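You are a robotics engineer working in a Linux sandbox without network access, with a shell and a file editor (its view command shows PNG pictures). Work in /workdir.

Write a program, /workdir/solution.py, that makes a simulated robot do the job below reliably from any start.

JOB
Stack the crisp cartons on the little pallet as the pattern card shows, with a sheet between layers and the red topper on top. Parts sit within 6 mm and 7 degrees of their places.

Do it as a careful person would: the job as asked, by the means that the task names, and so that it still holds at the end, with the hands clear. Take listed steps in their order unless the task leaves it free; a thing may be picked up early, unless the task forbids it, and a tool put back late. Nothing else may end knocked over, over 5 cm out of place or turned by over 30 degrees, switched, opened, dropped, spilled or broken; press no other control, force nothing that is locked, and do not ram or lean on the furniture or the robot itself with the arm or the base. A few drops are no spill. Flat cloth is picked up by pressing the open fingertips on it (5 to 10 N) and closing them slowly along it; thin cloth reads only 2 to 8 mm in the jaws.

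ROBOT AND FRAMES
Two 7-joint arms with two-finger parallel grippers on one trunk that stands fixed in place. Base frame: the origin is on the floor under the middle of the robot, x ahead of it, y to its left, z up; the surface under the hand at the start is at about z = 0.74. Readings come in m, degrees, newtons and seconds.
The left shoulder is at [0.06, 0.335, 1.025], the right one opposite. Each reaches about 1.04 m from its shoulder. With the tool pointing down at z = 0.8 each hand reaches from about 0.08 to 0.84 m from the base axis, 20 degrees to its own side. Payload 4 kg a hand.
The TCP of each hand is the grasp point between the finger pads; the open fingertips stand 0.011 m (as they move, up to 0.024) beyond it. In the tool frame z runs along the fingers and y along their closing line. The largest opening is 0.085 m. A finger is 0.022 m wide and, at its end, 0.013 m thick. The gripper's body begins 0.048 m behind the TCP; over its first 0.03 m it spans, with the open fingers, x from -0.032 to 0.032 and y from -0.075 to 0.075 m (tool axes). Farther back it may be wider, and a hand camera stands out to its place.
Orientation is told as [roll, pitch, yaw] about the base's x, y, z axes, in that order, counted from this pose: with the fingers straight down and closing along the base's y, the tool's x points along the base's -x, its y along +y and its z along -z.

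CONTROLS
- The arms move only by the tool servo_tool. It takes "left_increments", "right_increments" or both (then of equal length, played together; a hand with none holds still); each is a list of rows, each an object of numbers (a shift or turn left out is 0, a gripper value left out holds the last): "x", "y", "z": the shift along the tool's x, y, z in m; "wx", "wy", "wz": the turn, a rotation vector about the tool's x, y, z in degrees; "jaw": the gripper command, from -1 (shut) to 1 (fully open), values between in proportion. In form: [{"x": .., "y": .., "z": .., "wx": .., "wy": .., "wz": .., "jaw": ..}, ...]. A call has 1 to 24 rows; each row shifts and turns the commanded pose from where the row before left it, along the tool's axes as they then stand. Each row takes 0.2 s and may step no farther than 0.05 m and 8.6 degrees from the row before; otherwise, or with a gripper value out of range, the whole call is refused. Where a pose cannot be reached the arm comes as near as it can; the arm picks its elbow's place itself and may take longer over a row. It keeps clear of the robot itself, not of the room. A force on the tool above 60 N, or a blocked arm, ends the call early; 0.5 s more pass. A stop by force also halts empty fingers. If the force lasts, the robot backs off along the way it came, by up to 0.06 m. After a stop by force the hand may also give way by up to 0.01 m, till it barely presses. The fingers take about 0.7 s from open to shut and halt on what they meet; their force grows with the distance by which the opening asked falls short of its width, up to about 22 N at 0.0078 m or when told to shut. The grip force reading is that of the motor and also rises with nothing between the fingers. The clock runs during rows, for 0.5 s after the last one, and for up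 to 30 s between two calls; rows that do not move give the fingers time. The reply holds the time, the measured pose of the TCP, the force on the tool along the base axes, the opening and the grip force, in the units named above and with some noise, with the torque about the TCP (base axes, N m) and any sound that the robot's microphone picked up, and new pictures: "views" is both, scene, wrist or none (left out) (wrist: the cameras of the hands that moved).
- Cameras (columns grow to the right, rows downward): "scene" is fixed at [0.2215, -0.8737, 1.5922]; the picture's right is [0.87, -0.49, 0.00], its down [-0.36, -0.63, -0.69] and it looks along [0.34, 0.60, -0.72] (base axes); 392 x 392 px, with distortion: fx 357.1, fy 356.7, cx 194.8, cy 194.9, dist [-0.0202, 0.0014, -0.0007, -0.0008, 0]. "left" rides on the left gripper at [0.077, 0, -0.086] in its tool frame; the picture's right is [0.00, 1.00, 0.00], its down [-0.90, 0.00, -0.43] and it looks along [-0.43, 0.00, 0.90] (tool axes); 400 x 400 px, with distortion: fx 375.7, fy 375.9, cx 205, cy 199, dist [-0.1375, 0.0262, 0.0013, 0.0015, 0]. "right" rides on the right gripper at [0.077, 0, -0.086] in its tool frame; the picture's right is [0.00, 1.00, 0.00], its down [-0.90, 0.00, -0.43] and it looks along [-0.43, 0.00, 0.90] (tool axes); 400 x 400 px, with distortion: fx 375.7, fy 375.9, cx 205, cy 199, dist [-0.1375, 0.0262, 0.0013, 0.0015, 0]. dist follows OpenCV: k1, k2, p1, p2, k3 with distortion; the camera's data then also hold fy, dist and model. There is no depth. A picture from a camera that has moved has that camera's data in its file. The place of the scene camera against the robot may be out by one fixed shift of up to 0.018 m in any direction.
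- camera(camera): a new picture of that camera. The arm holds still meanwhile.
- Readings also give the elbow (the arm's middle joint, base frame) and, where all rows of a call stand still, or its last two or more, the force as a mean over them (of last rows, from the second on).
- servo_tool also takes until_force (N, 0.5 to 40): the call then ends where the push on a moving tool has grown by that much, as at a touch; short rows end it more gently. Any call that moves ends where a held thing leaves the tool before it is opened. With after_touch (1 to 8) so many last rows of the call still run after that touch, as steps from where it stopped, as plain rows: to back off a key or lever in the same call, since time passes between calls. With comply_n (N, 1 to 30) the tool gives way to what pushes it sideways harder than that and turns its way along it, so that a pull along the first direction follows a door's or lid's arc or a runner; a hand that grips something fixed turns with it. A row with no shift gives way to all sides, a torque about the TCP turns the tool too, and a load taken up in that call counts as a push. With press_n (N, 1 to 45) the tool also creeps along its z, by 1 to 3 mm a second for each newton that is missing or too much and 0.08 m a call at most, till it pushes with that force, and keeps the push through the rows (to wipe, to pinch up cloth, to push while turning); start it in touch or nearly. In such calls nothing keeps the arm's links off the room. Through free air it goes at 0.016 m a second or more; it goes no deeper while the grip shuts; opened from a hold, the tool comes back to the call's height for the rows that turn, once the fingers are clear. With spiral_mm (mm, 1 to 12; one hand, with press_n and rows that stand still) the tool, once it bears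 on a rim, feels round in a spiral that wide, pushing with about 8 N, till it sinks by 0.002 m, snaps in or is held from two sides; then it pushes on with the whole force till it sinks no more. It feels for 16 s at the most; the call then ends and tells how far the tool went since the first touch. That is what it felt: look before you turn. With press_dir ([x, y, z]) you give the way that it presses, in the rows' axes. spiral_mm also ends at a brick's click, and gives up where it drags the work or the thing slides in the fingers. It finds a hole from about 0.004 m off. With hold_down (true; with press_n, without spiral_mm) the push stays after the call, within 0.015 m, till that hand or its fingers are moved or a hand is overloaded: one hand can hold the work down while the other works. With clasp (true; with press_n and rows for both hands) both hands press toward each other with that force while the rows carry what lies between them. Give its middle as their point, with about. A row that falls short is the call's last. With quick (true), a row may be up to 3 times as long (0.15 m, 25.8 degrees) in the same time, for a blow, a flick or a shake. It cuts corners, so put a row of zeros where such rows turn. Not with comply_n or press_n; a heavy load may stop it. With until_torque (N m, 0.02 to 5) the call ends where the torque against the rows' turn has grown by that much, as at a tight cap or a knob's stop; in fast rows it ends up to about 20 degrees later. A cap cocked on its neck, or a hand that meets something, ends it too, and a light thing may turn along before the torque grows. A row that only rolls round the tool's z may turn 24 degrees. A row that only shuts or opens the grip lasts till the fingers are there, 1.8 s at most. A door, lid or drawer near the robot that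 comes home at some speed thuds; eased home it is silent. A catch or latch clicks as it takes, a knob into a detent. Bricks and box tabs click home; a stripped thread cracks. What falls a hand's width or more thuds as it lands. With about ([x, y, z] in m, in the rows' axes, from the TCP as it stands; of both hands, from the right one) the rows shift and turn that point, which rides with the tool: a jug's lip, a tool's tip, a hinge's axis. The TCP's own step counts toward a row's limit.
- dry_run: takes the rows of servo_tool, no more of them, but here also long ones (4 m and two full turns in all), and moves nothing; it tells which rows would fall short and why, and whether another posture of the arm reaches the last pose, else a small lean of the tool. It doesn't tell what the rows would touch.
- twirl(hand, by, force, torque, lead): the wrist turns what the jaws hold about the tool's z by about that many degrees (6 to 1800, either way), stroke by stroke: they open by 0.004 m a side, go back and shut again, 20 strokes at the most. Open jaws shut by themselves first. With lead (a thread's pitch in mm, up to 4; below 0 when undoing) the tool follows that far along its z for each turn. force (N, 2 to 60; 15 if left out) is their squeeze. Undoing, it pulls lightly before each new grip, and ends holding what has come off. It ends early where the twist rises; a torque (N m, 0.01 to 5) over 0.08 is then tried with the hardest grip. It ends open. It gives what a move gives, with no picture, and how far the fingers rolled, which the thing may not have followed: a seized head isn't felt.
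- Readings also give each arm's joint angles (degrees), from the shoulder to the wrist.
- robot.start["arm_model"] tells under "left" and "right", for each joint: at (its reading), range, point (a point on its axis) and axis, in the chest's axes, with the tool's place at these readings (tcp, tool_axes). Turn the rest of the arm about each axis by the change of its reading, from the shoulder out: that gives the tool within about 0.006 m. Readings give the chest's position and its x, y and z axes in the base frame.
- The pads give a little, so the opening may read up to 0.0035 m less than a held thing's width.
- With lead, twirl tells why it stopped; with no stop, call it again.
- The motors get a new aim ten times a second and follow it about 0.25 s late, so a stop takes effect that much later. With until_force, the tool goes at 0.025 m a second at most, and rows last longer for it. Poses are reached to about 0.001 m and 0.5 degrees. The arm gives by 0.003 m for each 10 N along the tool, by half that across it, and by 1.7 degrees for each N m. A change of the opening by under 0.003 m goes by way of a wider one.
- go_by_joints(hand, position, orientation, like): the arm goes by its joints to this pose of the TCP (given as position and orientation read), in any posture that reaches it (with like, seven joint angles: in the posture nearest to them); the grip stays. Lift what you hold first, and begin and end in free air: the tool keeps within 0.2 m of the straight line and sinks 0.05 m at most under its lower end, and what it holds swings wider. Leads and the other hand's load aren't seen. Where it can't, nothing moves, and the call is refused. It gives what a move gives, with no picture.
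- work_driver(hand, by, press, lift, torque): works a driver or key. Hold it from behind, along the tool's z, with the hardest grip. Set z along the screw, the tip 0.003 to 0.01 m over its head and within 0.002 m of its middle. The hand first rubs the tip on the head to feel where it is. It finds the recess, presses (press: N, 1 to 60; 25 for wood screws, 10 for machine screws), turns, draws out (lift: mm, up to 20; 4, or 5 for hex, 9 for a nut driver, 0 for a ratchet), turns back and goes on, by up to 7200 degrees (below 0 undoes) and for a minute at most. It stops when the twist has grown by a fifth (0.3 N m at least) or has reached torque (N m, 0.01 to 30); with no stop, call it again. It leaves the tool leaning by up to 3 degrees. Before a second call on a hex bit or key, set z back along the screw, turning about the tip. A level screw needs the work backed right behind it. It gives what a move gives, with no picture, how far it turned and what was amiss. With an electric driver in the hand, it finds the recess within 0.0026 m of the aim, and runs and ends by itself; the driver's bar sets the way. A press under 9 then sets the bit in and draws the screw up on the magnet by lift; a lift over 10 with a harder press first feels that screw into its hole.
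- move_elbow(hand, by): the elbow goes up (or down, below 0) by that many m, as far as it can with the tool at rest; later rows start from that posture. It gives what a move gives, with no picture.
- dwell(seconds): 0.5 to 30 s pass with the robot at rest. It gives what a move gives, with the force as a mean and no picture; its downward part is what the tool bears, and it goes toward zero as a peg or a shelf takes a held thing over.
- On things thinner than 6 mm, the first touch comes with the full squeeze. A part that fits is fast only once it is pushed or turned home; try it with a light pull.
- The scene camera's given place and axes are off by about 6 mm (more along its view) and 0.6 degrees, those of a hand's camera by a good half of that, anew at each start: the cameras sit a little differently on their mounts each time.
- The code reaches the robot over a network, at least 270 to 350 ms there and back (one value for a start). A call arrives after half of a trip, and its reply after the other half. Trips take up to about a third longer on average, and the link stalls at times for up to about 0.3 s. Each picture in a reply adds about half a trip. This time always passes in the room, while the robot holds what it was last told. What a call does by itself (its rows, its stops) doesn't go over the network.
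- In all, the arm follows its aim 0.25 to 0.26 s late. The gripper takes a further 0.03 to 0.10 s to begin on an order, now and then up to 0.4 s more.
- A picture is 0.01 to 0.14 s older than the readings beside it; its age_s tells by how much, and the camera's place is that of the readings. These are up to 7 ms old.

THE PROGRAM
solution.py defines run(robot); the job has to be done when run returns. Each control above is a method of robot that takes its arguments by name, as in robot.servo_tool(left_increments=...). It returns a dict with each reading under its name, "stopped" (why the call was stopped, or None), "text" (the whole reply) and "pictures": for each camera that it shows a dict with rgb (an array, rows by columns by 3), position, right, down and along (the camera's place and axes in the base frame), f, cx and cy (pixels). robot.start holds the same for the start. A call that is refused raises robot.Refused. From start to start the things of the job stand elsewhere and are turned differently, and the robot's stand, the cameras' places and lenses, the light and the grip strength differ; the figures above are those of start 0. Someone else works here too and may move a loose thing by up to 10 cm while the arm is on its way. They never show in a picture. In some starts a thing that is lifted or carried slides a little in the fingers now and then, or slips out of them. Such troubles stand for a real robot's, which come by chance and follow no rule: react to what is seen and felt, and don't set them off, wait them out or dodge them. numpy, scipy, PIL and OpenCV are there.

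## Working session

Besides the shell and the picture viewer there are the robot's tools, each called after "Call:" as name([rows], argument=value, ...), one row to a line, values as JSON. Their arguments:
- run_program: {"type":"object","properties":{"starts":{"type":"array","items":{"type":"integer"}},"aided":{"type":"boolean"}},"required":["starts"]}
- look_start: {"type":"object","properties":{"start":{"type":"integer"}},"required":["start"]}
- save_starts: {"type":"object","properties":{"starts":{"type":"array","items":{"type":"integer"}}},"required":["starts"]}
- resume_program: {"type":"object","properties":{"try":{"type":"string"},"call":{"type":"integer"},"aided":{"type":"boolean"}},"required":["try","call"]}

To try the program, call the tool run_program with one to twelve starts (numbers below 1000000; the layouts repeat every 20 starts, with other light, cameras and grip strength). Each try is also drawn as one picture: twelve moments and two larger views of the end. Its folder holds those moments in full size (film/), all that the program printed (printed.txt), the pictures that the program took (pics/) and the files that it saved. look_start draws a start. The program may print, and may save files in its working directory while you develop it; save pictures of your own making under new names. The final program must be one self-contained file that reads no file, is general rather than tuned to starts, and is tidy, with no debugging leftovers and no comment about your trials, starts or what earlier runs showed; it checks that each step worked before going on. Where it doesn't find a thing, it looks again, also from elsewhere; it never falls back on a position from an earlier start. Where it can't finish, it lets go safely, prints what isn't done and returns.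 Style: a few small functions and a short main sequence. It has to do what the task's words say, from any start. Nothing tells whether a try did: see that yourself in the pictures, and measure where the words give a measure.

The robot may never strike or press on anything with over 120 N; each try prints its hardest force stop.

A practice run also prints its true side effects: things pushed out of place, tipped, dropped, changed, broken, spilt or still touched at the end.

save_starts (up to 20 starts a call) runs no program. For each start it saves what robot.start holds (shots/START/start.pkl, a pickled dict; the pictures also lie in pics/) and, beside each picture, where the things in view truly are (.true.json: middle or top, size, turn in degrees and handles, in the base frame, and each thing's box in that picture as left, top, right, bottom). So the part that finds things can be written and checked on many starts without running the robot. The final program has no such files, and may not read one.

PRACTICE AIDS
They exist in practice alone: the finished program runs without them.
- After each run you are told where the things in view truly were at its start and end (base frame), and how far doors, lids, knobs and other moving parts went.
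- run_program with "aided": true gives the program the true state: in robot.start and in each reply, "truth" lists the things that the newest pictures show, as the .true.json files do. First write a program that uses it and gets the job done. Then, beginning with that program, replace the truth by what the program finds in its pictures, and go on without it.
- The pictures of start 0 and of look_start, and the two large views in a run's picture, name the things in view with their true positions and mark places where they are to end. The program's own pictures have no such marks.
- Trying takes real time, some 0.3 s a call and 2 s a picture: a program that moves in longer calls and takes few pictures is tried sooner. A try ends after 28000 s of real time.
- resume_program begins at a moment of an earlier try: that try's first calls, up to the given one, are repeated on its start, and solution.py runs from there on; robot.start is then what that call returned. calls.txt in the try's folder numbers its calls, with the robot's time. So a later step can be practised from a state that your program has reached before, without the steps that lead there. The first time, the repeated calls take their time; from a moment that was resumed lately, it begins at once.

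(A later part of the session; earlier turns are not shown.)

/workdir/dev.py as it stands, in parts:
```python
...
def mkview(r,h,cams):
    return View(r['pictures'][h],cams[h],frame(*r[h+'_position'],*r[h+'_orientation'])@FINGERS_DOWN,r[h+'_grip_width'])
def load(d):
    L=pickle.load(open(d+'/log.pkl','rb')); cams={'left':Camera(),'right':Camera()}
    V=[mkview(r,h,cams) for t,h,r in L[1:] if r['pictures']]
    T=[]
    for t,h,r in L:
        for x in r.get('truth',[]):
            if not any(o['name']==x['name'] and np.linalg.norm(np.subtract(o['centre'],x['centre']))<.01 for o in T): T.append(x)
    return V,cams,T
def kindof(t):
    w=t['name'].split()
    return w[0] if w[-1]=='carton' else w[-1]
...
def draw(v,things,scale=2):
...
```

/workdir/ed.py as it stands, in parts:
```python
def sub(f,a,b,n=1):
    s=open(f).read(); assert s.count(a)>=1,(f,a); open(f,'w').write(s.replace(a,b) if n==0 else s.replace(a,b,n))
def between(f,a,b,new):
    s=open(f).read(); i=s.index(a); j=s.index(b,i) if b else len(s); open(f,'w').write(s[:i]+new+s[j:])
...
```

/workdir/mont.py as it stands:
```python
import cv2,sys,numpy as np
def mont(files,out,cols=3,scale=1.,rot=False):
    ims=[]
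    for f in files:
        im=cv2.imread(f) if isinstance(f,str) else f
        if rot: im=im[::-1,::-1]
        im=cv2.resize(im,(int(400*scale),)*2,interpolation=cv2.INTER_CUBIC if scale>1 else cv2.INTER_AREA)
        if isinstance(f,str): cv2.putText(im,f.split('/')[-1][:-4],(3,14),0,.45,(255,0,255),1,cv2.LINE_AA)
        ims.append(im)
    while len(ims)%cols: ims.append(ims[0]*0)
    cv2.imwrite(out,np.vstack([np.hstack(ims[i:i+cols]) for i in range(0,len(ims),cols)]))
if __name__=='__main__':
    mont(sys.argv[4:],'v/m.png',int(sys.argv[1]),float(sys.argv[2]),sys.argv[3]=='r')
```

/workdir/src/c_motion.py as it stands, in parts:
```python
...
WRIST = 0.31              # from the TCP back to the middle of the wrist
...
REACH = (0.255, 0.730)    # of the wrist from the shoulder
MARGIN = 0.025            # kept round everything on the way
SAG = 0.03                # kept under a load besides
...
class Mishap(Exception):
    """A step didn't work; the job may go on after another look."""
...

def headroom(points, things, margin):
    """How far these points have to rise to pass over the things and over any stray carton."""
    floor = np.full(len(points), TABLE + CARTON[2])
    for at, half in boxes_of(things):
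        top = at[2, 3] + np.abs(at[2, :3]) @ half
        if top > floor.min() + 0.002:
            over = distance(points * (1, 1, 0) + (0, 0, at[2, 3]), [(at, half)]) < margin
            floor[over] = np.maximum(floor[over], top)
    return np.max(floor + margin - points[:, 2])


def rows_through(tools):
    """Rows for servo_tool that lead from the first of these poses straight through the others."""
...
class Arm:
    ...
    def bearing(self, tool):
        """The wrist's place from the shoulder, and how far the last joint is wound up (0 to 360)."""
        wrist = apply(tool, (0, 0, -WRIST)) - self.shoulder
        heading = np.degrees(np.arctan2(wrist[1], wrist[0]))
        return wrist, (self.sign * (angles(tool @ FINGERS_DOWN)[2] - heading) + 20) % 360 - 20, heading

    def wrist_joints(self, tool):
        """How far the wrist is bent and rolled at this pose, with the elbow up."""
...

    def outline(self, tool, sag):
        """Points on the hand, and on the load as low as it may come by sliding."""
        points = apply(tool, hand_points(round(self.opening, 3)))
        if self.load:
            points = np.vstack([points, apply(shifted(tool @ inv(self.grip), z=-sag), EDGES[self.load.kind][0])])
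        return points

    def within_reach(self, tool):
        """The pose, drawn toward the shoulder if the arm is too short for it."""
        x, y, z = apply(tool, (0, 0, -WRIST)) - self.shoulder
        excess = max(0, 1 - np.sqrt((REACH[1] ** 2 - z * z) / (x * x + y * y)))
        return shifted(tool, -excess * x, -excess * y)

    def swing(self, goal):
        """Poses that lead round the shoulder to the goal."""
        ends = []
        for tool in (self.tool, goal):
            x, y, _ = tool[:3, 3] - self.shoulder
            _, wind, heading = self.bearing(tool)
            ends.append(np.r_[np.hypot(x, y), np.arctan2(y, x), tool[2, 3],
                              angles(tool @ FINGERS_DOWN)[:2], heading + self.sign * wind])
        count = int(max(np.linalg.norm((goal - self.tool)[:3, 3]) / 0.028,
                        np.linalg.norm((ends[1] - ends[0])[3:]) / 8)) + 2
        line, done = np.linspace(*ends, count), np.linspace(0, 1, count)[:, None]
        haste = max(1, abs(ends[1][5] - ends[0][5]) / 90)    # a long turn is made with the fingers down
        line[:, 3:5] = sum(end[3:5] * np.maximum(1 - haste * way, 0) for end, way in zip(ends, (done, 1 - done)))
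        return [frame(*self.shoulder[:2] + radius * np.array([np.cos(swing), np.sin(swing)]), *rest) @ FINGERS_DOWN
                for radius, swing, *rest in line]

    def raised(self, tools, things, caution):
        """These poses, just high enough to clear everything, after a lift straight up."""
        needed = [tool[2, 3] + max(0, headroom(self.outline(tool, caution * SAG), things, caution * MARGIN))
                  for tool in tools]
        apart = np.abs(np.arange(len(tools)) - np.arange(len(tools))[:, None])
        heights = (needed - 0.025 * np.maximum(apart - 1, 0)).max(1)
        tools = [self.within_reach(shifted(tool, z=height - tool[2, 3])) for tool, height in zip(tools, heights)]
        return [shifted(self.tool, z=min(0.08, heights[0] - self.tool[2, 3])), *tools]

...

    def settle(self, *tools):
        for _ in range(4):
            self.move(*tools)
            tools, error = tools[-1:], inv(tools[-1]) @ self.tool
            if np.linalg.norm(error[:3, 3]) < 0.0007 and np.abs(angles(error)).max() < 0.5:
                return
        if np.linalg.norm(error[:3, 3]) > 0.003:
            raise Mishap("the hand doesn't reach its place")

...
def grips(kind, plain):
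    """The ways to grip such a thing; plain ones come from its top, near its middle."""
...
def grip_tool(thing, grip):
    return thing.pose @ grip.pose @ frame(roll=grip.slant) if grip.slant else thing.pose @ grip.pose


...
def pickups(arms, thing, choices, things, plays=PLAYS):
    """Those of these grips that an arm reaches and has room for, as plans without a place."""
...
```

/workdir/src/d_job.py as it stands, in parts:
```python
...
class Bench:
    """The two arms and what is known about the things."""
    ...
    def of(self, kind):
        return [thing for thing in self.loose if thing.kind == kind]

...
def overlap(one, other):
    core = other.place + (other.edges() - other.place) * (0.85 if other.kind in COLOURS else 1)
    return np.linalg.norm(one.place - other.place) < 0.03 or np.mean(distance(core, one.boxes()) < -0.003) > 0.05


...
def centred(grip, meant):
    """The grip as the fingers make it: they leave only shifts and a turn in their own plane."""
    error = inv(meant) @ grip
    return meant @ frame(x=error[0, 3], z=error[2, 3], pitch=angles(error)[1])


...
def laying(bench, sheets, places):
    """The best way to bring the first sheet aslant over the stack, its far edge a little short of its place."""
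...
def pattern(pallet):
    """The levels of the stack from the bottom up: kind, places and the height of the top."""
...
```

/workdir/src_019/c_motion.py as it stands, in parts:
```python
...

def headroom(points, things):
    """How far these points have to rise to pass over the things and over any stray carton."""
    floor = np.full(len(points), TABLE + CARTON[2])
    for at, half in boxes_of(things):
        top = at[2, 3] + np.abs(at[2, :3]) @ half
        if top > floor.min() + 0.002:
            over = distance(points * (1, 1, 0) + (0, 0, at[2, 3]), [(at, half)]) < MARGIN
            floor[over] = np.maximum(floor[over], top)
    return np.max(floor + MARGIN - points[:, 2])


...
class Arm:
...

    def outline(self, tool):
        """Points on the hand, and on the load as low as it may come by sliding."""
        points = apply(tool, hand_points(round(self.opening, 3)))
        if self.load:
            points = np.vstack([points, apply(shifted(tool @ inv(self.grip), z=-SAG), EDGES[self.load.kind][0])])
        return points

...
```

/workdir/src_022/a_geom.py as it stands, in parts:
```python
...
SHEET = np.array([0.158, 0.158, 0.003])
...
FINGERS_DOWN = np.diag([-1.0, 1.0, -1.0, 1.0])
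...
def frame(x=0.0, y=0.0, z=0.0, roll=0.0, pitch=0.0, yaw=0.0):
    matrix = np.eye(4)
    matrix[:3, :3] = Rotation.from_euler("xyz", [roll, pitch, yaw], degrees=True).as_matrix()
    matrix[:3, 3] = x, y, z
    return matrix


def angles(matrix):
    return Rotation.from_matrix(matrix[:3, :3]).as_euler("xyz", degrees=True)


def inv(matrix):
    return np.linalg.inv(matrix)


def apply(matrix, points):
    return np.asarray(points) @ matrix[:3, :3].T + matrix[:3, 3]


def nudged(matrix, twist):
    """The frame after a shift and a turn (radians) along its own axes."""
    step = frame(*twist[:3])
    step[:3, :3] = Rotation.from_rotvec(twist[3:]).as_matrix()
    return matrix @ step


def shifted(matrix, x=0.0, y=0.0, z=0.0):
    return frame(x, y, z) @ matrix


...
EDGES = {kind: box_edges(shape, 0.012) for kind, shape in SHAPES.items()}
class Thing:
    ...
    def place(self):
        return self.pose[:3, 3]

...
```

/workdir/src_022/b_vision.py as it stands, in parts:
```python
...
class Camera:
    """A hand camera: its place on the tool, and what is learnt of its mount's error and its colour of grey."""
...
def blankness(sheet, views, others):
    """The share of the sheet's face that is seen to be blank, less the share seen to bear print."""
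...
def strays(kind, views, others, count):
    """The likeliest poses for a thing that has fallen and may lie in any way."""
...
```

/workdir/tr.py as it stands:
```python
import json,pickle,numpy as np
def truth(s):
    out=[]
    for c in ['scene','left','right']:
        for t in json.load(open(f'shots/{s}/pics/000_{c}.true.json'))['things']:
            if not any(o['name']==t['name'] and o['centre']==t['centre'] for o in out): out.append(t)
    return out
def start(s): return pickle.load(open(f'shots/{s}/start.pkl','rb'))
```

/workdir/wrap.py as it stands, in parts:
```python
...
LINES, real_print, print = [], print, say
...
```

```bash
cd /workdir; export OMP_NUM_THREADS=1; cat > t50.py <<'E'
# replay the surveys of a run: t50.py RUNDIR kind FROM TO
from dev import *
np.set_printoptions(precision=2,suppress=True,linewidth=200)
def survey_views(d,a,b):
    L=pickle.load(open('runs/'+d+'/log.pkl','rb'))
    mounts={};greys={};state=None;last=None
    for n,name,k,r in L:
        if r and r.get('pictures'): last=list(r['pictures'])[0]
        if name=='locate': mounts[last]=k['mount'];greys[last]=k['grey']
        if name=='state' and n<=a: state=k
    cams={}
    for h in mounts:
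        c=cams[h]=Camera(); c.mount=mounts[h]; c.greys=[greys[h]]*8
    V=[];T=[]
    for n,name,k,r in L:
        if r and r.get('pictures') and a<=n<=b:
            h=list(r['pictures'])[0]; v=mkview(r,h,cams); v.n=n; v.reply=r; V.append(v); T+=r.get('truth',[])
    return V,state,T
if __name__=='__main__':
    d,kind,a,b=sys.argv[1],sys.argv[2],int(sys.argv[3]),int(sys.argv[4])
    V,state,T=survey_views(d,a,b)
    things=[Thing(*x) for x in state['built']+state['loose'] ]
    things=[t for i,t in enumerate(things) if i<len(state['built']) or t.kind!=kind]
    print(len(V),[(t['centre'],t['yaw'],t['tilt']) for t in T if kindof(t)==kind][-2:])
    t0=time.time()
    for share,find in strays(kind,V[-13:],things,4):
        print('%.2f'%share,find.place*1e3,angles(find.pose),'blank',blankness(find,V[-13:],things),[t.kind for t in things if overlap(t,find)])
    print(time.time()-t0)
    mont([draw(v,things+[find],1) for v in V[:8]],'v/m.png',4,1)
E
python3 t50.py 035_start3354 sheet 352 379;python3 t50.py 035_start3354 sheet 380 407; python3 t50.py 035_start3354 sheet 302 331
```

```text
13 [([0.421, -0.21, 0.839], 180.0, 0), ([0.555, -0.188, 0.798], -90.0, 140)]
0.48 [ 537.52 -186.03  785.01] [-14.93 -11.19   1.13] blank 0.3333333333333333 ['orange']
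0.43 [ 536.13 -187.71  789.39] [-16.34   9.    90.99] blank 0.7142857142857143 ['orange']
0.84 [ 555.11 -187.95  797.72] [ 0.12 40.37 -0.13] blank 1.0 ['green']
0.85 [ 555.13 -187.94  797.68] [40.37 -0.09 89.79] blank 1.0 ['green']
0.84 [ 555.13 -187.94  797.7 ] [-40.37   0.09 -90.2 ] blank 1.0 ['green']
0.84 [ 555.12 -187.94  797.71] [ 0.11 40.37 -0.13] blank 1.0 ['green']
0.45 [ 535.87 -187.72  788.88] [-10.14 -13.5    3.14] blank 0.47619047619047616 ['orange']
0.47 [ 537.19 -185.62  786.62] [-9.68 14.46 87.97] blank 0.7142857142857143 ['orange', 'orange']
23.08316469192505
13 [([0.421, -0.21, 0.839], 180.0, 0), ([0.555, -0.188, 0.798], -90.0, 140)]
0.82 [ 554.73 -187.88  797.85] [ 0.09 40.66 -0.29] blank 1.0 ['green']
0.82 [ 554.73 -187.88  797.85] [40.66 -0.07 89.65] blank 1.0 ['green']
0.55 [ 537.57 -188.09  784.25] [-3.67  3.08 89.18] blank 0.7142857142857143 ['orange', 'orange']
0.48 [ 531.72 -186.95  787.63] [  2.36   3.47 179.3 ] blank 0.6190476190476191 ['orange']
0.82 [ 554.74 -187.87  797.85] [ 0.09 40.66 -0.28] blank 1.0 ['green']
0.82 [ 554.74 -187.87  797.85] [40.66 -0.07 89.66] blank 1.0 ['green']
0.55 [ 537.88 -189.71  781.14] [ -8.13 -15.1    1.39] blank 0.42857142857142855 []
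0.47 [ 536.04 -189.17  776.45] [-16.26   4.43  91.08] blank 0.7142857142857143 []
22.099290370941162
13 [([0.421, -0.21, 0.839], 180.0, 0), ([0.558, -0.185, 0.801], -90.0, 137)]
0.53 [ 521.59 -183.43  778.23] [-4.23  3.87 88.47] blank 0.6666666666666666 ['orange']
0.50 [ 521.2  -184.16  781.15] [  4.12   2.62 178.66] blank 0.47619047619047616 ['orange']
0.76 [ 558.22 -185.    800.01] [ 0.4  43.27  0.48] blank 1.0 []
0.78 [ 557.5  -185.02  800.77] [43.07 -0.1  89.93] blank 1.0 []
0.78 [ 557.5  -185.02  800.77] [43.07 -0.1  89.93] blank 1.0 []
0.75 [ 558.22 -184.98  800.05] [  -0.45  -43.27 -179.47] blank 1.0 []
0.75 [ 558.18 -184.96  800.03] [-43.33   0.33 -89.77] blank 1.0 []
0.76 [ 558.19 -184.97  800.01] [ 0.46 43.34  0.52] blank 1.0 []
22.41509461402893
```

```bash
cd /workdir; export OMP_NUM_THREADS=1; cat t41.py | head -60; cat > t51.py <<'E'
from dev import *
from tr import start
np.set_printoptions(precision=1,suppress=True,linewidth=200)
L=pickle.load(open('runs/035_start3354/log.pkl','rb'))
state=[k for n,name,k,r in L if name=='state' and n<=331][-1]
R={n:r for n,name,k,r in L if r}
class Rob: start=start(0)
b=Bench(Rob); b.built=[Thing(*x) for x in state['built']]; b.loose=[Thing(*x) for x in state['loose']]; b.level=state['level']
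pal=frame(*b.built[0].place,yaw=angles(b.built[0].pose)[2]%180-90)
lv=list(pattern(pal))
sheet=b.of('sheet')[0]
picks=pickups([b.right],sheet,grips('sheet',False),b.things)
for p in sorted(picks,key=lambda p:p.cost)[:25]:
    q=laying.__globals__['best_plan']([p],[lv[3][1][0] @ frame(0, SHEET[1] / 2 - 0.022, 0.006, roll=-25) @ frame(y=-SHEET[1] / 2)@frame(roll=r,yaw=y) for r in (0,180) for y in (0,90,180,270)],b.things,lay_sheet)
    print('%.1f'%p.cost,p.grip.cost,p.grip.slant,grip_tool(sheet,p.grip)[:3,3]*1e3,grip_tool(sheet,p.grip)[:3,2].round(2).tolist(),p.opening,q and round(q.cost,1))
plan=laying(b,[sheet],lv[3][1])
arm=b.right; arm.reading=R[340]; arm.grip=centred(inv(sheet.pose)@arm.tool,plan.grip.pose); arm.load=sheet; arm.reading=R[341]
goal=plan.place@arm.grip
for c in (1,.5,.2):
    print(c)
    for t in arm.raised(arm.swing(goal),[x for x in b.things if x is not sheet],c)[::2]: print(t[:3,3]*1e3,angles(t@FINGERS_DOWN),arm.wrist_joints(t),'%.3f'%np.linalg.norm(arm.bearing(t)[0]))
E
python3 t51.py
```

```text
# routes of all planned carries on the true layouts: pull-in and caution
from dev import *
from tr import truth,start
class R: pass
def put(arm,tool,opening):
    arm.reading=dict(arm.reading); arm.reading[arm.side+'_position']=tool[:3,3]; arm.reading[arm.side+'_orientation']=angles(tool@FINGERS_DOWN); arm.reading[arm.side+'_grip_width']=opening
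def report(arm,goal,things,tag):
    rs=[arm.raised(arm.swing(goal),things,c) for c in (1,.5,.2)]
    bends=[max(arm.wrist_joints(t)[0] for t in r[1:]) for r in rs]
    pull=max(np.linalg.norm((a-b)[:2,3]) for a,b in zip(rs[0][1:],arm.swing(goal)))
    if pull>.001 or bends[0]>112: return ' %s pull%d bend%s'%(tag,pull*1e3,[round(b) for b in bends])
    return ''
for s in range(int(sys.argv[1]),int(sys.argv[2])):
    r=R(); r.start=start(s); b=Bench(r); t0=time.time()
    for t in truth(s):
        k=kindof(t)
        if k not in STOCK: continue
        x,y,z=t['centre']
        th=Thing(k,frame(x,y,{'pallet':.772,'topper':.74}.get(k,z),roll=90*(k=='sheet'),yaw=t['yaw']))
        if not any(overlap(th,o) for o in b.things): (b.built if k=='pallet' else b.loose).append(th)
    b.built.append(Thing('rack',frame(*b.built[0].place[:2]+(.175,0),.74,yaw=90)))
    out=''
    for a in b.arms: put(a,a.home,.085)
    for kind,places,top in pattern(frame(*b.built[0].place)):
        c=b.of(kind); done=[]
        places=places[:len(c)]
        while places:
            c.sort(key=lambda t:np.linalg.norm(t.place-places[0][:3,3]))
            p=next_move(b,c,places); a=p.arm; o=b.left if a is b.right else b.right
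            out+=report(o,o.home,b.things,'park'); put(o,o.home,.085)
            T=grip_tool(p.thing,p.grip)
            out+=report(a,backed(T,HOVER),b.things,kind[0]+'-go')
            put(a,T,p.grip.width); a.load,a.grip=p.thing,p.grip.pose
            if kind!='sheet': out+=report(a,shifted(p.place@a.grip,z=.03),[t for t in b.things if t is not p.thing],kind[0]+'-carry')
            a.load=None; put(a,backed(p.place@a.grip,.07),.085)
            p.thing.pose=places[0] if kind=='sheet' else p.place
            if kind=='sheet': put(a,frame(*places[0][:3,3]+(0,.04,.17),yaw=90)@FINGERS_DOWN,.085)
            if p.act in (stack,lay_sheet): c.remove(p.thing); done.append(p.thing); places=places[1:]
        b.settle_level(done,top)
    print(s,out,flush=True)
6.1 2.5 20 [ 558.3 -115.6  801. ] [0.25, -0.66, -0.7] 0.053000000000000005 None
6.7 3.2 20 [ 548.1 -115.6  810.5] [0.25, -0.66, -0.7] 0.053000000000000005 None
6.9 3.2 20 [ 568.6 -115.6  791.5] [0.25, -0.66, -0.7] 0.053000000000000005 None
7.8 5.0 40 [ 558.3 -115.6  801. ] [-0.04, -0.54, -0.84] 0.053000000000000005 None
8.3 3.9 20 [ 537.8 -115.7  820. ] [0.25, -0.66, -0.7] 0.053000000000000005 None
8.4 5.7 40 [ 548.1 -115.6  810.5] [-0.04, -0.54, -0.84] 0.053000000000000005 None
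8.5 5.7 40 [ 568.6 -115.6  791.5] [-0.04, -0.54, -0.84] 0.053000000000000005 None
8.8 2.5 20 [ 558.3 -115.6  801. ] [0.06, -0.85, -0.52] 0.053000000000000005 16.7
9.1 6.4 40 [ 537.8 -115.7  820. ] [-0.04, -0.54, -0.84] 0.053000000000000005 None
9.3 3.2 20 [ 548.1 -115.6  810.5] [0.06, -0.85, -0.52] 0.053000000000000005 17.2
9.5 5.0 -40 [ 558.3 -253.6  800.6] [-0.2, 0.7, -0.69] 0.053000000000000005 17.5
9.6 4.5 20 [ 529.  -115.7  828.2] [0.25, -0.66, -0.7] 0.028 None
9.7 7.0 40 [ 529.  -115.7  828.2] [-0.04, -0.54, -0.84] 0.053000000000000005 None
9.8 3.2 20 [ 568.6 -115.6  791.5] [0.06, -0.85, -0.52] 0.053000000000000005 17.7
9.9 6.1 20 [ 507.8 -112.7  847.9] [0.39, -0.39, -0.83] 0.053000000000000005 None
10.0 8.6 40 [ 507.8 -112.7  847.9] [0.07, -0.32, -0.94] 0.053000000000000005 None
10.4 7.75 40 [ 518.  -115.7  838.4] [-0.04, -0.54, -0.84] 0.053000000000000005 None
10.8 3.9 20 [ 537.8 -115.7  820. ] [0.06, -0.85, -0.52] 0.053000000000000005 18.8
11.0 5.7 -40 [ 548.1 -253.6  810.1] [-0.2, 0.7, -0.69] 0.053000000000000005 18.9
11.3 8.6 40 [ 505.6 -115.7  850. ] [-0.04, -0.54, -0.84] 0.053000000000000005 None
11.3 8.6 40 [ 507.8 -112.7  847.9] [-0.04, -0.54, -0.84] 0.053000000000000005 None
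11.6 6.1 20 [ 507.8 -112.7  847.9] [0.25, -0.66, -0.7] 0.053000000000000005 None
12.2 7.0 40 [ 529.  -115.7  828.2] [-0.2, -0.69, -0.69] 0.053000000000000005 20.4
12.2 4.5 20 [ 529.  -115.7  828.2] [0.06, -0.85, -0.52] 0.028 20.4
12.5 3.9 20 [ 578.9 -115.6  781.9] [0.06, -0.85, -0.52] 0.053000000000000005 20.4
1
[ 588.7 -120.5  964.8] [  47.6  -38.  -147. ] [115.9  14.6] 0.707
[ 579.2 -133.3 1055.4] [  41.2  -35.3 -150.1] [129.7  25.7] 0.730
[ 546.1 -166.  1105.4] [  28.5  -30.  -156.3] [136.  18.] 0.730
[ 536.7 -180.3 1119.8] [  15.8  -24.6 -162.4] [137.2   6.2] 0.730
[ 529.  -195.4 1125.6] [   3.   -19.3 -168.6] [125.9   4.7] 0.711
[ 510.2 -214.3 1125.6] [  -9.7  -13.9 -174.8] [110.3   6.7] 0.665
[ 490.8 -232.1 1122.1] [-22.5  -8.6 179.1] [96.7  1.6] 0.606
[ 470.7 -248.8 1109.1] [-35.2  -3.2 172.9] [85.4 10.3] 0.533
[ 450.1 -264.2 1087.3] [-47.9   2.1 166.7] [78.8 29.2] 0.452
[ 428.9 -278.5 1058.5] [-60.7   7.5 160.6] [77.8 54.1] 0.372
0.5
[ 588.7 -120.5  964.8] [  47.6  -38.  -147. ] [115.9  14.6] 0.707
[ 580.8 -132.  1015.6] [  41.2  -35.3 -150.1] [123.9  18.2] 0.721
[ 561.  -156.4 1065.6] [  28.5  -30.  -156.3] [133.2  15.3] 0.730
[ 547.  -175.3 1092.3] [  15.8  -24.6 -162.4] [132.9   4.3] 0.727
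[ 529.  -195.4 1098.1] [   3.   -19.3 -168.6] [119.3   4.9] 0.696
[ 510.2 -214.3 1098.1] [  -9.7  -13.9 -174.8] [105.1   5.7] 0.649
[ 490.8 -232.1 1094.6] [-22.5  -8.6 179.1] [92.2  0.2] 0.589
[ 470.7 -248.8 1081.6] [-35.2  -3.2 172.9] [81.5 13.1] 0.516
[ 450.1 -264.2 1059.8] [-47.9   2.1 166.7] [75.4 33.2] 0.436
[ 428.9 -278.5 1031. ] [-60.7   7.5 160.6] [75.1 59.3] 0.359
0.2
[ 588.7 -120.5  964.8] [  47.6  -38.  -147. ] [115.9  14.6] 0.707
[ 580.8 -132.   990.7] [  41.2  -35.3 -150.1] [120.7  14.7] 0.715
[ 564.3 -154.2 1040.7] [  28.5  -30.  -156.3] [128.7  11.6] 0.725
[ 547.  -175.3 1075.8] [  15.8  -24.6 -162.4] [128.1   2.4] 0.719
[ 529.  -195.4 1081.6] [   3.   -19.3 -168.6] [115.8   5. ] 0.688
[ 510.2 -214.3 1081.6] [  -9.7  -13.9 -174.8] [102.1   5.1] 0.640
[ 490.8 -232.1 1078.1] [-22.5  -8.6 179.1] [89.5  1.3] 0.579
[ 470.7 -248.8 1065.1] [-35.2  -3.2 172.9] [79.1 14.8] 0.507
[ 450.1 -264.2 1043.3] [-47.9   2.1 166.7] [73.4 35.6] 0.427
[ 428.9 -278.5 1014.5] [-60.7   7.5 160.6] [73.5 62.5] 0.352
```

```bash
cd /workdir; for d in 012_start286 015_start1000 015_start1210 020_start803 035_start3396 016_start700 016_start702 016_start709 016_start714 016_start719 018_start725 018_start736 019_start742 019_start753; do echo "== $d"; f=runs/$d/full.txt; [ -f $f ] || f=runs/$d/printed.txt; grep -E "pick sheet|sheet part|sheet isn|test drop|sits sheet|left the tool|LEVEL done sheet|complete" $f | sed -E 's/ +/ /g' | cut -c1-175; done
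```

```text
== 012_start286
[138 335s] pick sheet right cost 0.0 [ 564.3 -229.7 825. ] -> [ 419.4 -209.4 839.5] grip 0.0 [ 90. 0. 180.] 0.03
[148 353s] sits sheet True err [-0.4 0.1 -0.1 -0.1 90. ]
[149 356s] !! right stopped in row 6 (right hand): the held thing left the tool; the commanded pose is now the measured one None [0.5518, -0.2463, 1.0674] 0.0001
[149 356s] Looking again: the sheet part left the fingers
[175 417s] pick sheet right cost 0.0 [ 560.1 -223.3 825. ] -> [ 419.4 -209.4 839.5] grip 0.0 [ 90. 0. 180.] 0.03
[186 445s] sits sheet True err [-0.5 7.7 0.2 -0.1 91. ]
[226 537s] LEVEL done sheet [array([-1.2, 0. , 0.5, 0.3, 0. ])] real 637
[320 732s] pick sheet right cost 0.0 [ 624.5 -189.1 825. ] -> [ 419.4 -209.4 908.5] grip 0.0 [ 90. 0. 180.] 0.03
[330 751s] sits sheet True err [-0.2 0.3 0. 0. 90. ]
[359 820s] LEVEL done sheet [array([-0.4, 0.5, 0.5, -0.6, 0. ])] real 1013
[489 1076s] The stack is complete.
== 015_start1000
Looking again: the sheet part left the fingers
The stack is complete.
== 015_start1210
Looking again: the sheet part left the fingers
The stack is complete.
== 020_start803
[154 383s] pick sheet right cost 7.4 [ 564.1 -230.3 825. ] -> [ 419.1 -224.6 878.9] lay_sheet grip 0.0 0 [ 0. 0. -90.] [-65. 0. 180.] 0.028
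[163 403s] sits sheet True err [-0.1 -0.4 0. 0.2 90. ]
[197 482s] LEVEL done sheet [array([-0.7, -0.2, 0.5, -0.4, 0. ])] real 731
[303 696s] pick sheet right cost 7.4 [ 624.3 -189.7 825. ] -> [ 419.1 -224.6 947.9] lay_sheet grip 0.0 0 [ 0. 0. -90.1] [-65. 0. 180.] 0.028
[313 716s] sits sheet True err [-0.2 -0.3 0. 0. 90. ]
[314 719s] !! right stopped in row 7 (right hand): the held thing left the tool; the commanded pose is now the measured one None [0.5748, -0.2316, 1.0428] 0.0
[314 719s] Looking again: the sheet part left the fingers
[394 988s] Looking again: a sheet part wasn't found
[421 1083s] pick sheet right cost 7.4 [ 624.4 -193.3 825. ] -> [ 419.1 -224.6 947.9] lay_sheet grip 0.0 0 [ 0. 0. -90.3] [-65. 0. 180.] 0.028
[432 1112s] sits sheet True err [-0.2 -1. 0. -0.1 91. ]
[467 1195s] LEVEL done sheet [array([-1.4, 0. , 0.5, -0.5, 0. ])] real 1576
[608 1468s] The stack is complete.
== 035_start3396
[188 478s] pick sheet right cost 7.4 [ 614.5 -179.2 825. ] -> [ 469.4 -173.9 878.9] lay_sheet grip 0.0 0 [ 0. 0. -89.9] [ -65. 0. -179.9] 0.028
[196 496s] sits sheet True err [ 0.4 0.2 0. 0. 90. ]
[198 501s] !! right stopped in row 9 (right hand): the held thing left the tool; the commanded pose is now the measured one thud [0.5494, -0.214, 1.0341] 0.0001
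[198 501s] Looking again: the sheet part left the fingers
[228 581s] pick sheet right cost 9.7 [ 562.8 -195.1 811.4] -> [ 469.4 -173.9 878.9] lay_sheet grip 0.0 0 [ 26. 0. -89.9] [ -65. 0. -179.9] 0.015
[239 634s] sits sheet True err [ 0.2 0.4 -0.6 0.1 116. ]
[269 707s] LEVEL done sheet [array([-0.4, 1. , 0.5, -0.1, 0. ])] real 985
[371 909s] pick sheet right cost 8.4 [ 674.5 -139.3 825. ] -> [ 469.4 -173.9 947.9] lay_sheet grip 0.0 0 [ 0. 0. -90.] [ -65. 0. -179.9] 0.028
[382 931s] sits sheet True err [ 0.5 0.3 0. 0.4 90. ]
[416 1010s] LEVEL done sheet [array([-0.6, 0.5, 0.5, 0. , 0. ])] real 1394
[557 1284s] The stack is complete.
== 016_start700
[49 171s] !! test drop in row 4
[265 692s] pick sheet right cost 7.3 [ 614.7 -179.3 825. ] -> [ 469.6 -174. 878.9] lay_sheet grip 0.0 0 [ 0. 0. -90.2] [-65. 0. 179.9] 0.028
[272 710s] sits sheet True err [-0.1 0.7 0. -0.1 90. ]
[273 713s] !! right stopped in row 6 (right hand): the held thing left the tool; the commanded pose is now the measured one None [0.6005, -0.1999, 1.0887] 0.0
[273 713s] Looking again: the sheet part left the fingers
[274 715s] !! test drop in row 1
[299 777s] pick sheet right cost 7.3 [ 615.2 -177. 825. ] -> [ 469.6 -174. 878.9] lay_sheet grip 0.0 0 [ 0. 0. -90.2] [-65. 0. 179.9] 0.028
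[310 814s] sits sheet True err [-0.2 0.2 0. -0.1 90. ]
[340 889s] LEVEL done sheet [array([-0.3, 0.4, 0.5, -0.4, 0. ])] real 1196
== 016_start702
[49 183s] !! test drop in row 4
[198 516s] pick sheet right cost 7.6 [614.5 -79.1 825. ] -> [470. -74.7 878.9] lay_sheet grip 0.0 0 [ 0. 0. -89.6] [ -65. 0. -179.7] 0.028
[208 537s] sits sheet True err [ 0.1 -0.2 0. 0.1 90. ]
[209 539s] !! test drop in row 0
[222 567s] Looking again: the sheet isn't on the stack
[247 633s] pick sheet right cost 9.3 [564.3 -97.6 814.8] -> [470. -74.7 878.9] lay_sheet grip 0.0 0 [ 27.3 -0.1 -89.1] [ -65. 0. -179.7] 0.015
[257 684s] sits sheet True err [ 1.4 -0.6 -2.1 -0.5 117. ]
[285 755s] LEVEL done sheet [array([ 1. , -0.1, 0.5, 0.5, 0. ])] real 1067
== 016_start709
[49 176s] !! test drop in row 3
[189 496s] pick sheet right cost 7.3 [ 565.5 -130.7 825. ] -> [ 420.6 -124.1 878.9] lay_sheet grip 0.0 0 [ 0. 0. -89.8] [ -65. 0. -179.8] 0.028
[200 518s] sits sheet True err [ 0.4 0.4 0. -0. 90. ]
[200 518s] !! test drop in row 3
[216 563s] LEVEL done sheet [array([-177.7, 26.1, -9.5, 0.7, 64. ])] real 816
== 016_start714
[48 162s] !! test drop in row 4
[233 579s] pick sheet right cost 7.4 [ 564.6 -229. 825. ] -> [ 419.6 -223.8 878.9] lay_sheet grip 0.0 0 [ 0. 0. -90.1] [-65. 0. 180.] 0.028
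[244 600s] sits sheet True err [-0.4 1.1 0. 0.1 90. ]
[244 600s] !! test drop in row 4
[258 630s] Looking again: the sheet isn't on the stack
[283 695s] Looking again: no way was found to bring a sheet part
[309 793s] Looking again: no way was found to bring a sheet part
[335 877s] Looking again: no way was found to bring a sheet part
[361 966s] Looking again: no way was found to bring a sheet part
== 016_start719
[50 162s] !! test drop in row 5
[193 471s] pick sheet right cost 7.4 [ 564.3 -279. 825. ] -> [ 419.8 -273.3 878.9] lay_sheet grip 0.0 0 [ 0. 0. -89.9] [-65. 0. 180.] 0.028
[203 491s] sits sheet True err [-0.3 0.5 0. -0. 90. ]
[203 491s] !! test drop in row 3
[219 535s] LEVEL done sheet [array([-141.8, 27.1, -19.5, 0.2, 89. ])] real 782
== 018_start725
[47 169s] !! test drop in row 5
[213 536s] pick sheet right cost 7.3 [ 514.6 -180.5 825. ] -> [ 369.6 -175.1 878.9] lay_sheet grip 0.0 0 [ 0. 0. -89.9] [ -65. 0. -179.9] 0.028
[222 557s] sits sheet True err [-0.5 -0.9 0. 0.3 90. ]
[223 559s] !! test drop in row 0
[224 562s] Looking again: the sheet part left the fingers
[250 624s] pick sheet right cost 9.9 [ 463.4 -199.6 811.2] -> [ 369.6 -175.1 878.9] lay_sheet grip 2.5 20 [ 5.6 -0.3 -90.1] [ -65. 0. -179.9] 0.053000000000000005
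[261 675s] sits sheet True err [-14.8 -1.6 -6.4 -2. 112. ]
[289 745s] LEVEL done sheet [array([-0.4, -0.5, 0.5, 0.3, 0. ])] real 1247
[377 911s] !! test drop in row 4
[435 1061s] pick sheet right cost 7.3 [ 574.6 -138.8 825. ] -> [ 369.6 -175.1 947.9] lay_sheet grip 0.0 0 [ 0. 0. -89.9] [ -65. 0. -179.9] 0.028
[446 1082s] sits sheet True err [ 0.8 -0.7 0. 0.1 89. ]
[474 1152s] LEVEL done sheet [array([-0.4, -1.3, 0.5, 0.6, 0. ])] real 1818
[601 1396s] The stack is complete.
== 018_start736
[212 562s] !! test drop in row 3
[289 762s] pick sheet right cost 7.3 [ 614.6 -179.8 825. ] -> [ 469.6 -174.4 878.9] lay_sheet grip 0.0 0 [ 0. 0. -90.2] [-65. 0. 179.9] 0.028
[299 783s] sits sheet True err [-0.1 0.8 0. -0.1 90. ]
[299 783s] !! test drop in row 4
[300 786s] Looking again: the sheet part left the fingers
[326 852s] pick sheet right cost 15.8 [ 603. -191.7 798.7] -> [ 469.6 -174.4 878.9] lay_sheet grip 6.1 20 [ 32.2 0.6 -90. ] [-65. 0. 179.9] 0.053000000000000005
[335 902s] sits sheet True err [-13.4 2.4 -10. 0.2 139. ]
[363 976s] LEVEL done sheet [array([-0.8, 1. , 0.5, -0.3, 0. ])] real 1579
[398 1043s] !! test drop in row 3
[506 1293s] pick sheet right cost 8.4 [ 674.7 -139.5 825. ] -> [ 469.6 -174.4 947.9] lay_sheet grip 0.0 0 [ 0. 0. -90.2] [-65. 0. 179.9] 0.028
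[514 1311s] sits sheet True err [ 0.2 1.1 0.1 -0.2 90. ]
[544 1384s] LEVEL done sheet [array([-0.3, 0.8, 0.5, -0.2, 0. ])] real 2093
[676 1654s] The stack is complete.
== 019_start742
[104 283s] !! test drop in row 7
[247 630s] pick sheet right cost 7.6 [615.1 -80.7 825. ] -> [469.7 -74.8 878.9] lay_sheet grip 0.0 0 [ 0. 0. -90.2] [-65. 0. 179.9] 0.028
[258 652s] sits sheet True err [-0. 0.4 0. 0. 90. ]
[258 652s] !! test drop in row 5
[259 656s] Looking again: the sheet part left the fingers
[287 728s] pick sheet right cost 9.1 [562.4 -97.6 812.3] -> [469.7 -74.8 878.9] lay_sheet grip 0.0 0 [ 25. -0.2 -90.4] [-65. 0. 179.9] 0.015
[298 782s] sits sheet True err [ -0.3 -0.2 0.7 -0.6 115. ]
[332 858s] LEVEL done sheet [array([-0.7, 0.4, 0.5, -0.3, 0. ])] real 1276
[366 929s] !! test drop in row 12
[530 1319s] pick sheet right cost 9.6 [674.9 -40. 825. ] -> [469.7 -74.8 947.9] lay_sheet grip 0.0 0 [ -0. -25. 89.9] [ -67.1 -10.3 -157.2] 0.028
[538 1334s] sits sheet True err [-0.5 -0. -0.1 0.1 91. ]
[573 1416s] LEVEL done sheet [array([ -0.4, -0.1, 0.5, -0.2, 180. ])] real 2119
[709 1698s] The stack is complete.
== 019_start753
[81 235s] !! test drop in row 14
[194 512s] pick sheet right cost 7.3 [ 615.2 -129. 825. ] -> [ 470.2 -124.9 878.9] lay_sheet grip 0.0 0 [ 0. 0. -89.8] [ -65. 0. -179.8] 0.028
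[205 534s] sits sheet True err [ 0.2 -0.7 0. -0. 90. ]
[248 632s] LEVEL done sheet [array([ 0. , -0.7, 0.5, 0.4, 0. ])] real 817
[337 800s] !! test drop in row 8
[495 1203s] pick sheet right cost 8.8 [675.1 -90.2 825. ] -> [ 470.2 -124.9 947.9] lay_sheet grip 0.0 0 [ 0. 0. -89.9] [ -65. 0. -179.8] 0.028
[504 1223s] sits sheet True err [-0. -1.3 0. -0.3 90. ]
[504 1223s] !! test drop in row 4
[505 1226s] Looking again: the sheet part left the fingers
[533 1299s] pick sheet right cost 18.2 [ 609.1 -116.8 800.8] -> [ 470.2 -124.9 947.9] lay_sheet grip 5.7 -40 [-28.5 -38.3 147.7] [-67.1 10.3 157.3] 0.053000000000000005
[544 1352s] sits sheet True err [-26.2 -9.1 -21.3 22.9 135. ]
[579 1431s] LEVEL done sheet [array([ 0.2, -1.2, 0.5, 0.2, 180. ])] real 2142
[734 1734s] The stack is complete.
```

```bash
cd /workdir; export OMP_NUM_THREADS=1; cat ed.py; time python3 t41.py 0 20 2>&1 | cut -c1-420
```

```text
def sub(f,a,b,n=1):
    s=open(f).read(); assert s.count(a)>=1,(f,a); open(f,'w').write(s.replace(a,b) if n==0 else s.replace(a,b,n))
def between(f,a,b,new):
    s=open(f).read(); i=s.index(a); j=s.index(b,i) if b else len(s); open(f,'w').write(s[:i]+new+s[j:])
A,B,C,D=['/workdir/src/'+x for x in('a_geom.py','b_vision.py','c_motion.py','d_job.py')]
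W='/workdir/wrap.py'
0  o-carry pull9 bend[106, 86, 84]
1 
2 
3 
4 
5 
6 
7 
8  b-carry pull31 bend[107, 105, 103]
9 
10 
11 
12 
13 
14 
15  b-carry pull27 bend[107, 105, 103]
16 
17 
18  o-carry pull10 bend[106, 84, 81]
19 
real	4m56.482s
user	4m55.699s
sys	0m0.306s
```

```bash
cd /workdir; export OMP_NUM_THREADS=1; cat > e60.py <<'E'
from ed import *
sub(C,'''def headroom(points, things, margin):''','''def headroom(points, things):''')
sub(C,'''[(at, half)]) < margin''','''[(at, half)]) < MARGIN''')
sub(C,'''np.max(floor + margin - points[:, 2])''','''np.max(floor + MARGIN - points[:, 2])''')
sub(C,'''    def outline(self, tool, sag):''','''    def outline(self, tool):''')
sub(C,'''z=-sag), EDGES''','''z=-SAG), EDGES''')
between(C,'''    def within_reach(self, tool):''','''    def swing(self, goal):''','''    def within_reach(self, tool):
        """The pose, drawn in if the arm is too short for it, and turned outward if the wrist can't bend so far."""
        x, y, z = apply(tool, (0, 0, -WRIST)) - self.shoulder
        excess = max(0, 1 - np.sqrt((REACH[1] ** 2 - z * z) / (x * x + y * y)))
        tool = shifted(tool, -excess * x, -excess * y)
        outward = np.array([y, -x, 0]) @ tool[:3, :3] / np.hypot(x, y)
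        turned = (nudged(tool, (0, 0, 0, *angle * outward)) for angle in np.radians(range(0, 50, 2)))
        return next((pose for pose in turned if self.wrist_joints(pose)[0] < 113), tool)

''')
between(C,'''    def raised(self, tools, things, caution):''','''    def settle(self, *tools):''','''    def raised(self, tools, things):
        """These poses, just high enough to clear everything."""
        needed = [tool[2, 3] + max(0, headroom(self.outline(tool), things)) for tool in tools]
        apart = np.abs(np.arange(len(tools)) - np.arange(len(tools))[:, None])
        heights = (needed - 0.025 * np.maximum(apart - 1, 0)).max(1)
        return [self.within_reach(shifted(tool, z=height - tool[2, 3])) for tool, height in zip(tools, heights)]

    def route(self, goal, things):
        """The way to the goal: straight up, and over everything."""
        tools = self.raised(self.swing(goal), things)
        lift = shifted(self.tool, z=min(0.08, tools[0][2, 3] - self.tool[2, 3]))
        return [self.within_reach(lift), *tools]

    def play(self, rows, **options):
        """Runs the rows; gives why they were stopped, if they were."""
        self.reading = self.robot.servo_tool(**{f"{self.side}_increments": rows}, **options)
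        if self.load:
            self.load.pose = self.tool @ inv(self.grip)
            if not self.holds:
                lost, self.load = self.load, None
                lost.pose = frame(z=-1)
                raise Mishap(f"the {lost.kind} part left the fingers")
        return self.reading["stopped"]

    def move(self, *tools):
        while tools:
            rows = np.cumsum([len(rows_through(ends)) for ends in zip((self.tool, *tools), tools)])
            leg = tools[:max(1, np.sum(rows <= 24))]
            tools = tools[len(leg):]
            if self.play(rows_through([self.tool, *leg])):
                raise Mishap("the hand met something on its way")
            if np.linalg.norm((leg[-1] - self.tool)[:3, 3]) > 0.03:
                raise Mishap("the hand doesn't reach its way")

''')
E
cp -r src src_022b; python3 e60.py; sed -i 's/^for c in (1,.5,.2):/for c in (1,):/; s/arm.raised(arm.swing(goal),\[x for x in b.things if x is not sheet\],c)\[::2\]: print(t\[:3,3\]\*1e3,/arm.route(goal,[x for x in b.things if x is not sheet]): print("%.0f"%(1e3*headroom(arm.outline(t),[x for x in b.things if x is not sheet])),t[:3,3]*1e3,/; s/sorted(picks,key=lambda p:p.cost)\[:25\]/picks[:0]/' t51.py; python3 t51.py
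```

```text
1
3 [ 588.7 -120.5  964.8] [  46.8  -34.1 -146.5] [111.7   9.8] 0.697
-55 [ 588.7 -120.5 1030.4] [  45.7  -28.1 -145.9] [112.2  10.3] 0.697
-35 [ 579.2 -133.3 1055.4] [  38.7  -21.5 -148.9] [111.5   6.1] 0.694
-23 [ 562.4 -150.9 1080.4] [  32.1  -16.8 -152. ] [110.4   2.6] 0.685
-17 [ 546.1 -166.  1105.4] [  25.8  -14.2 -155.3] [111.5   1.1] 0.684
-10 [ 538.9 -174.4 1113.6] [  19.7  -11.5 -158.5] [110.5   1.2] 0.680
-5 [ 536.7 -180.3 1119.8] [  13.8  -10.7 -161.8] [111.7   2.4] 0.684
1 [ 538.1 -185.5 1123.8] [   7.9  -10.  -165.1] [112.2   3.8] 0.687
3 [ 529.  -195.4 1125.6] [   2.2  -11.3 -168.4] [112.6   5.1] 0.683
2 [ 519.7 -205.  1125.6] [  -3.7  -12.6 -171.6] [111.8   6.1] 0.676
-1 [ 510.2 -214.3 1125.6] [  -9.7  -13.9 -174.8] [110.3   6.7] 0.665
-3 [ 500.6 -223.4 1125.1] [ -16.1  -11.2 -177.8] [103.3   5. ] 0.638
-5 [ 490.8 -232.1 1122.1] [-22.5  -8.6 179.1] [96.7  1.6] 0.606
-8 [ 480.8 -240.6 1116.7] [-28.8  -5.9 176. ] [90.6  3.5] 0.571
-10 [ 470.7 -248.8 1109.1] [-35.2  -3.2 172.9] [85.4 10.3] 0.533
-12 [ 460.4 -256.6 1099.2] [-41.6  -0.5 169.8] [81.4 18.9] 0.493
-14 [ 450.1 -264.2 1087.3] [-47.9   2.1 166.7] [78.8 29.2] 0.452
-15 [ 439.6 -271.5 1073.6] [-54.3   4.8 163.6] [77.6 41.1] 0.411
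-16 [ 428.9 -278.5 1058.5] [-60.7   7.5 160.6] [77.8 54.1] 0.372
-17 [ 418.2 -285.1 1042.5] [-67.   10.2 157.5] [79.2 68.2] 0.337
```

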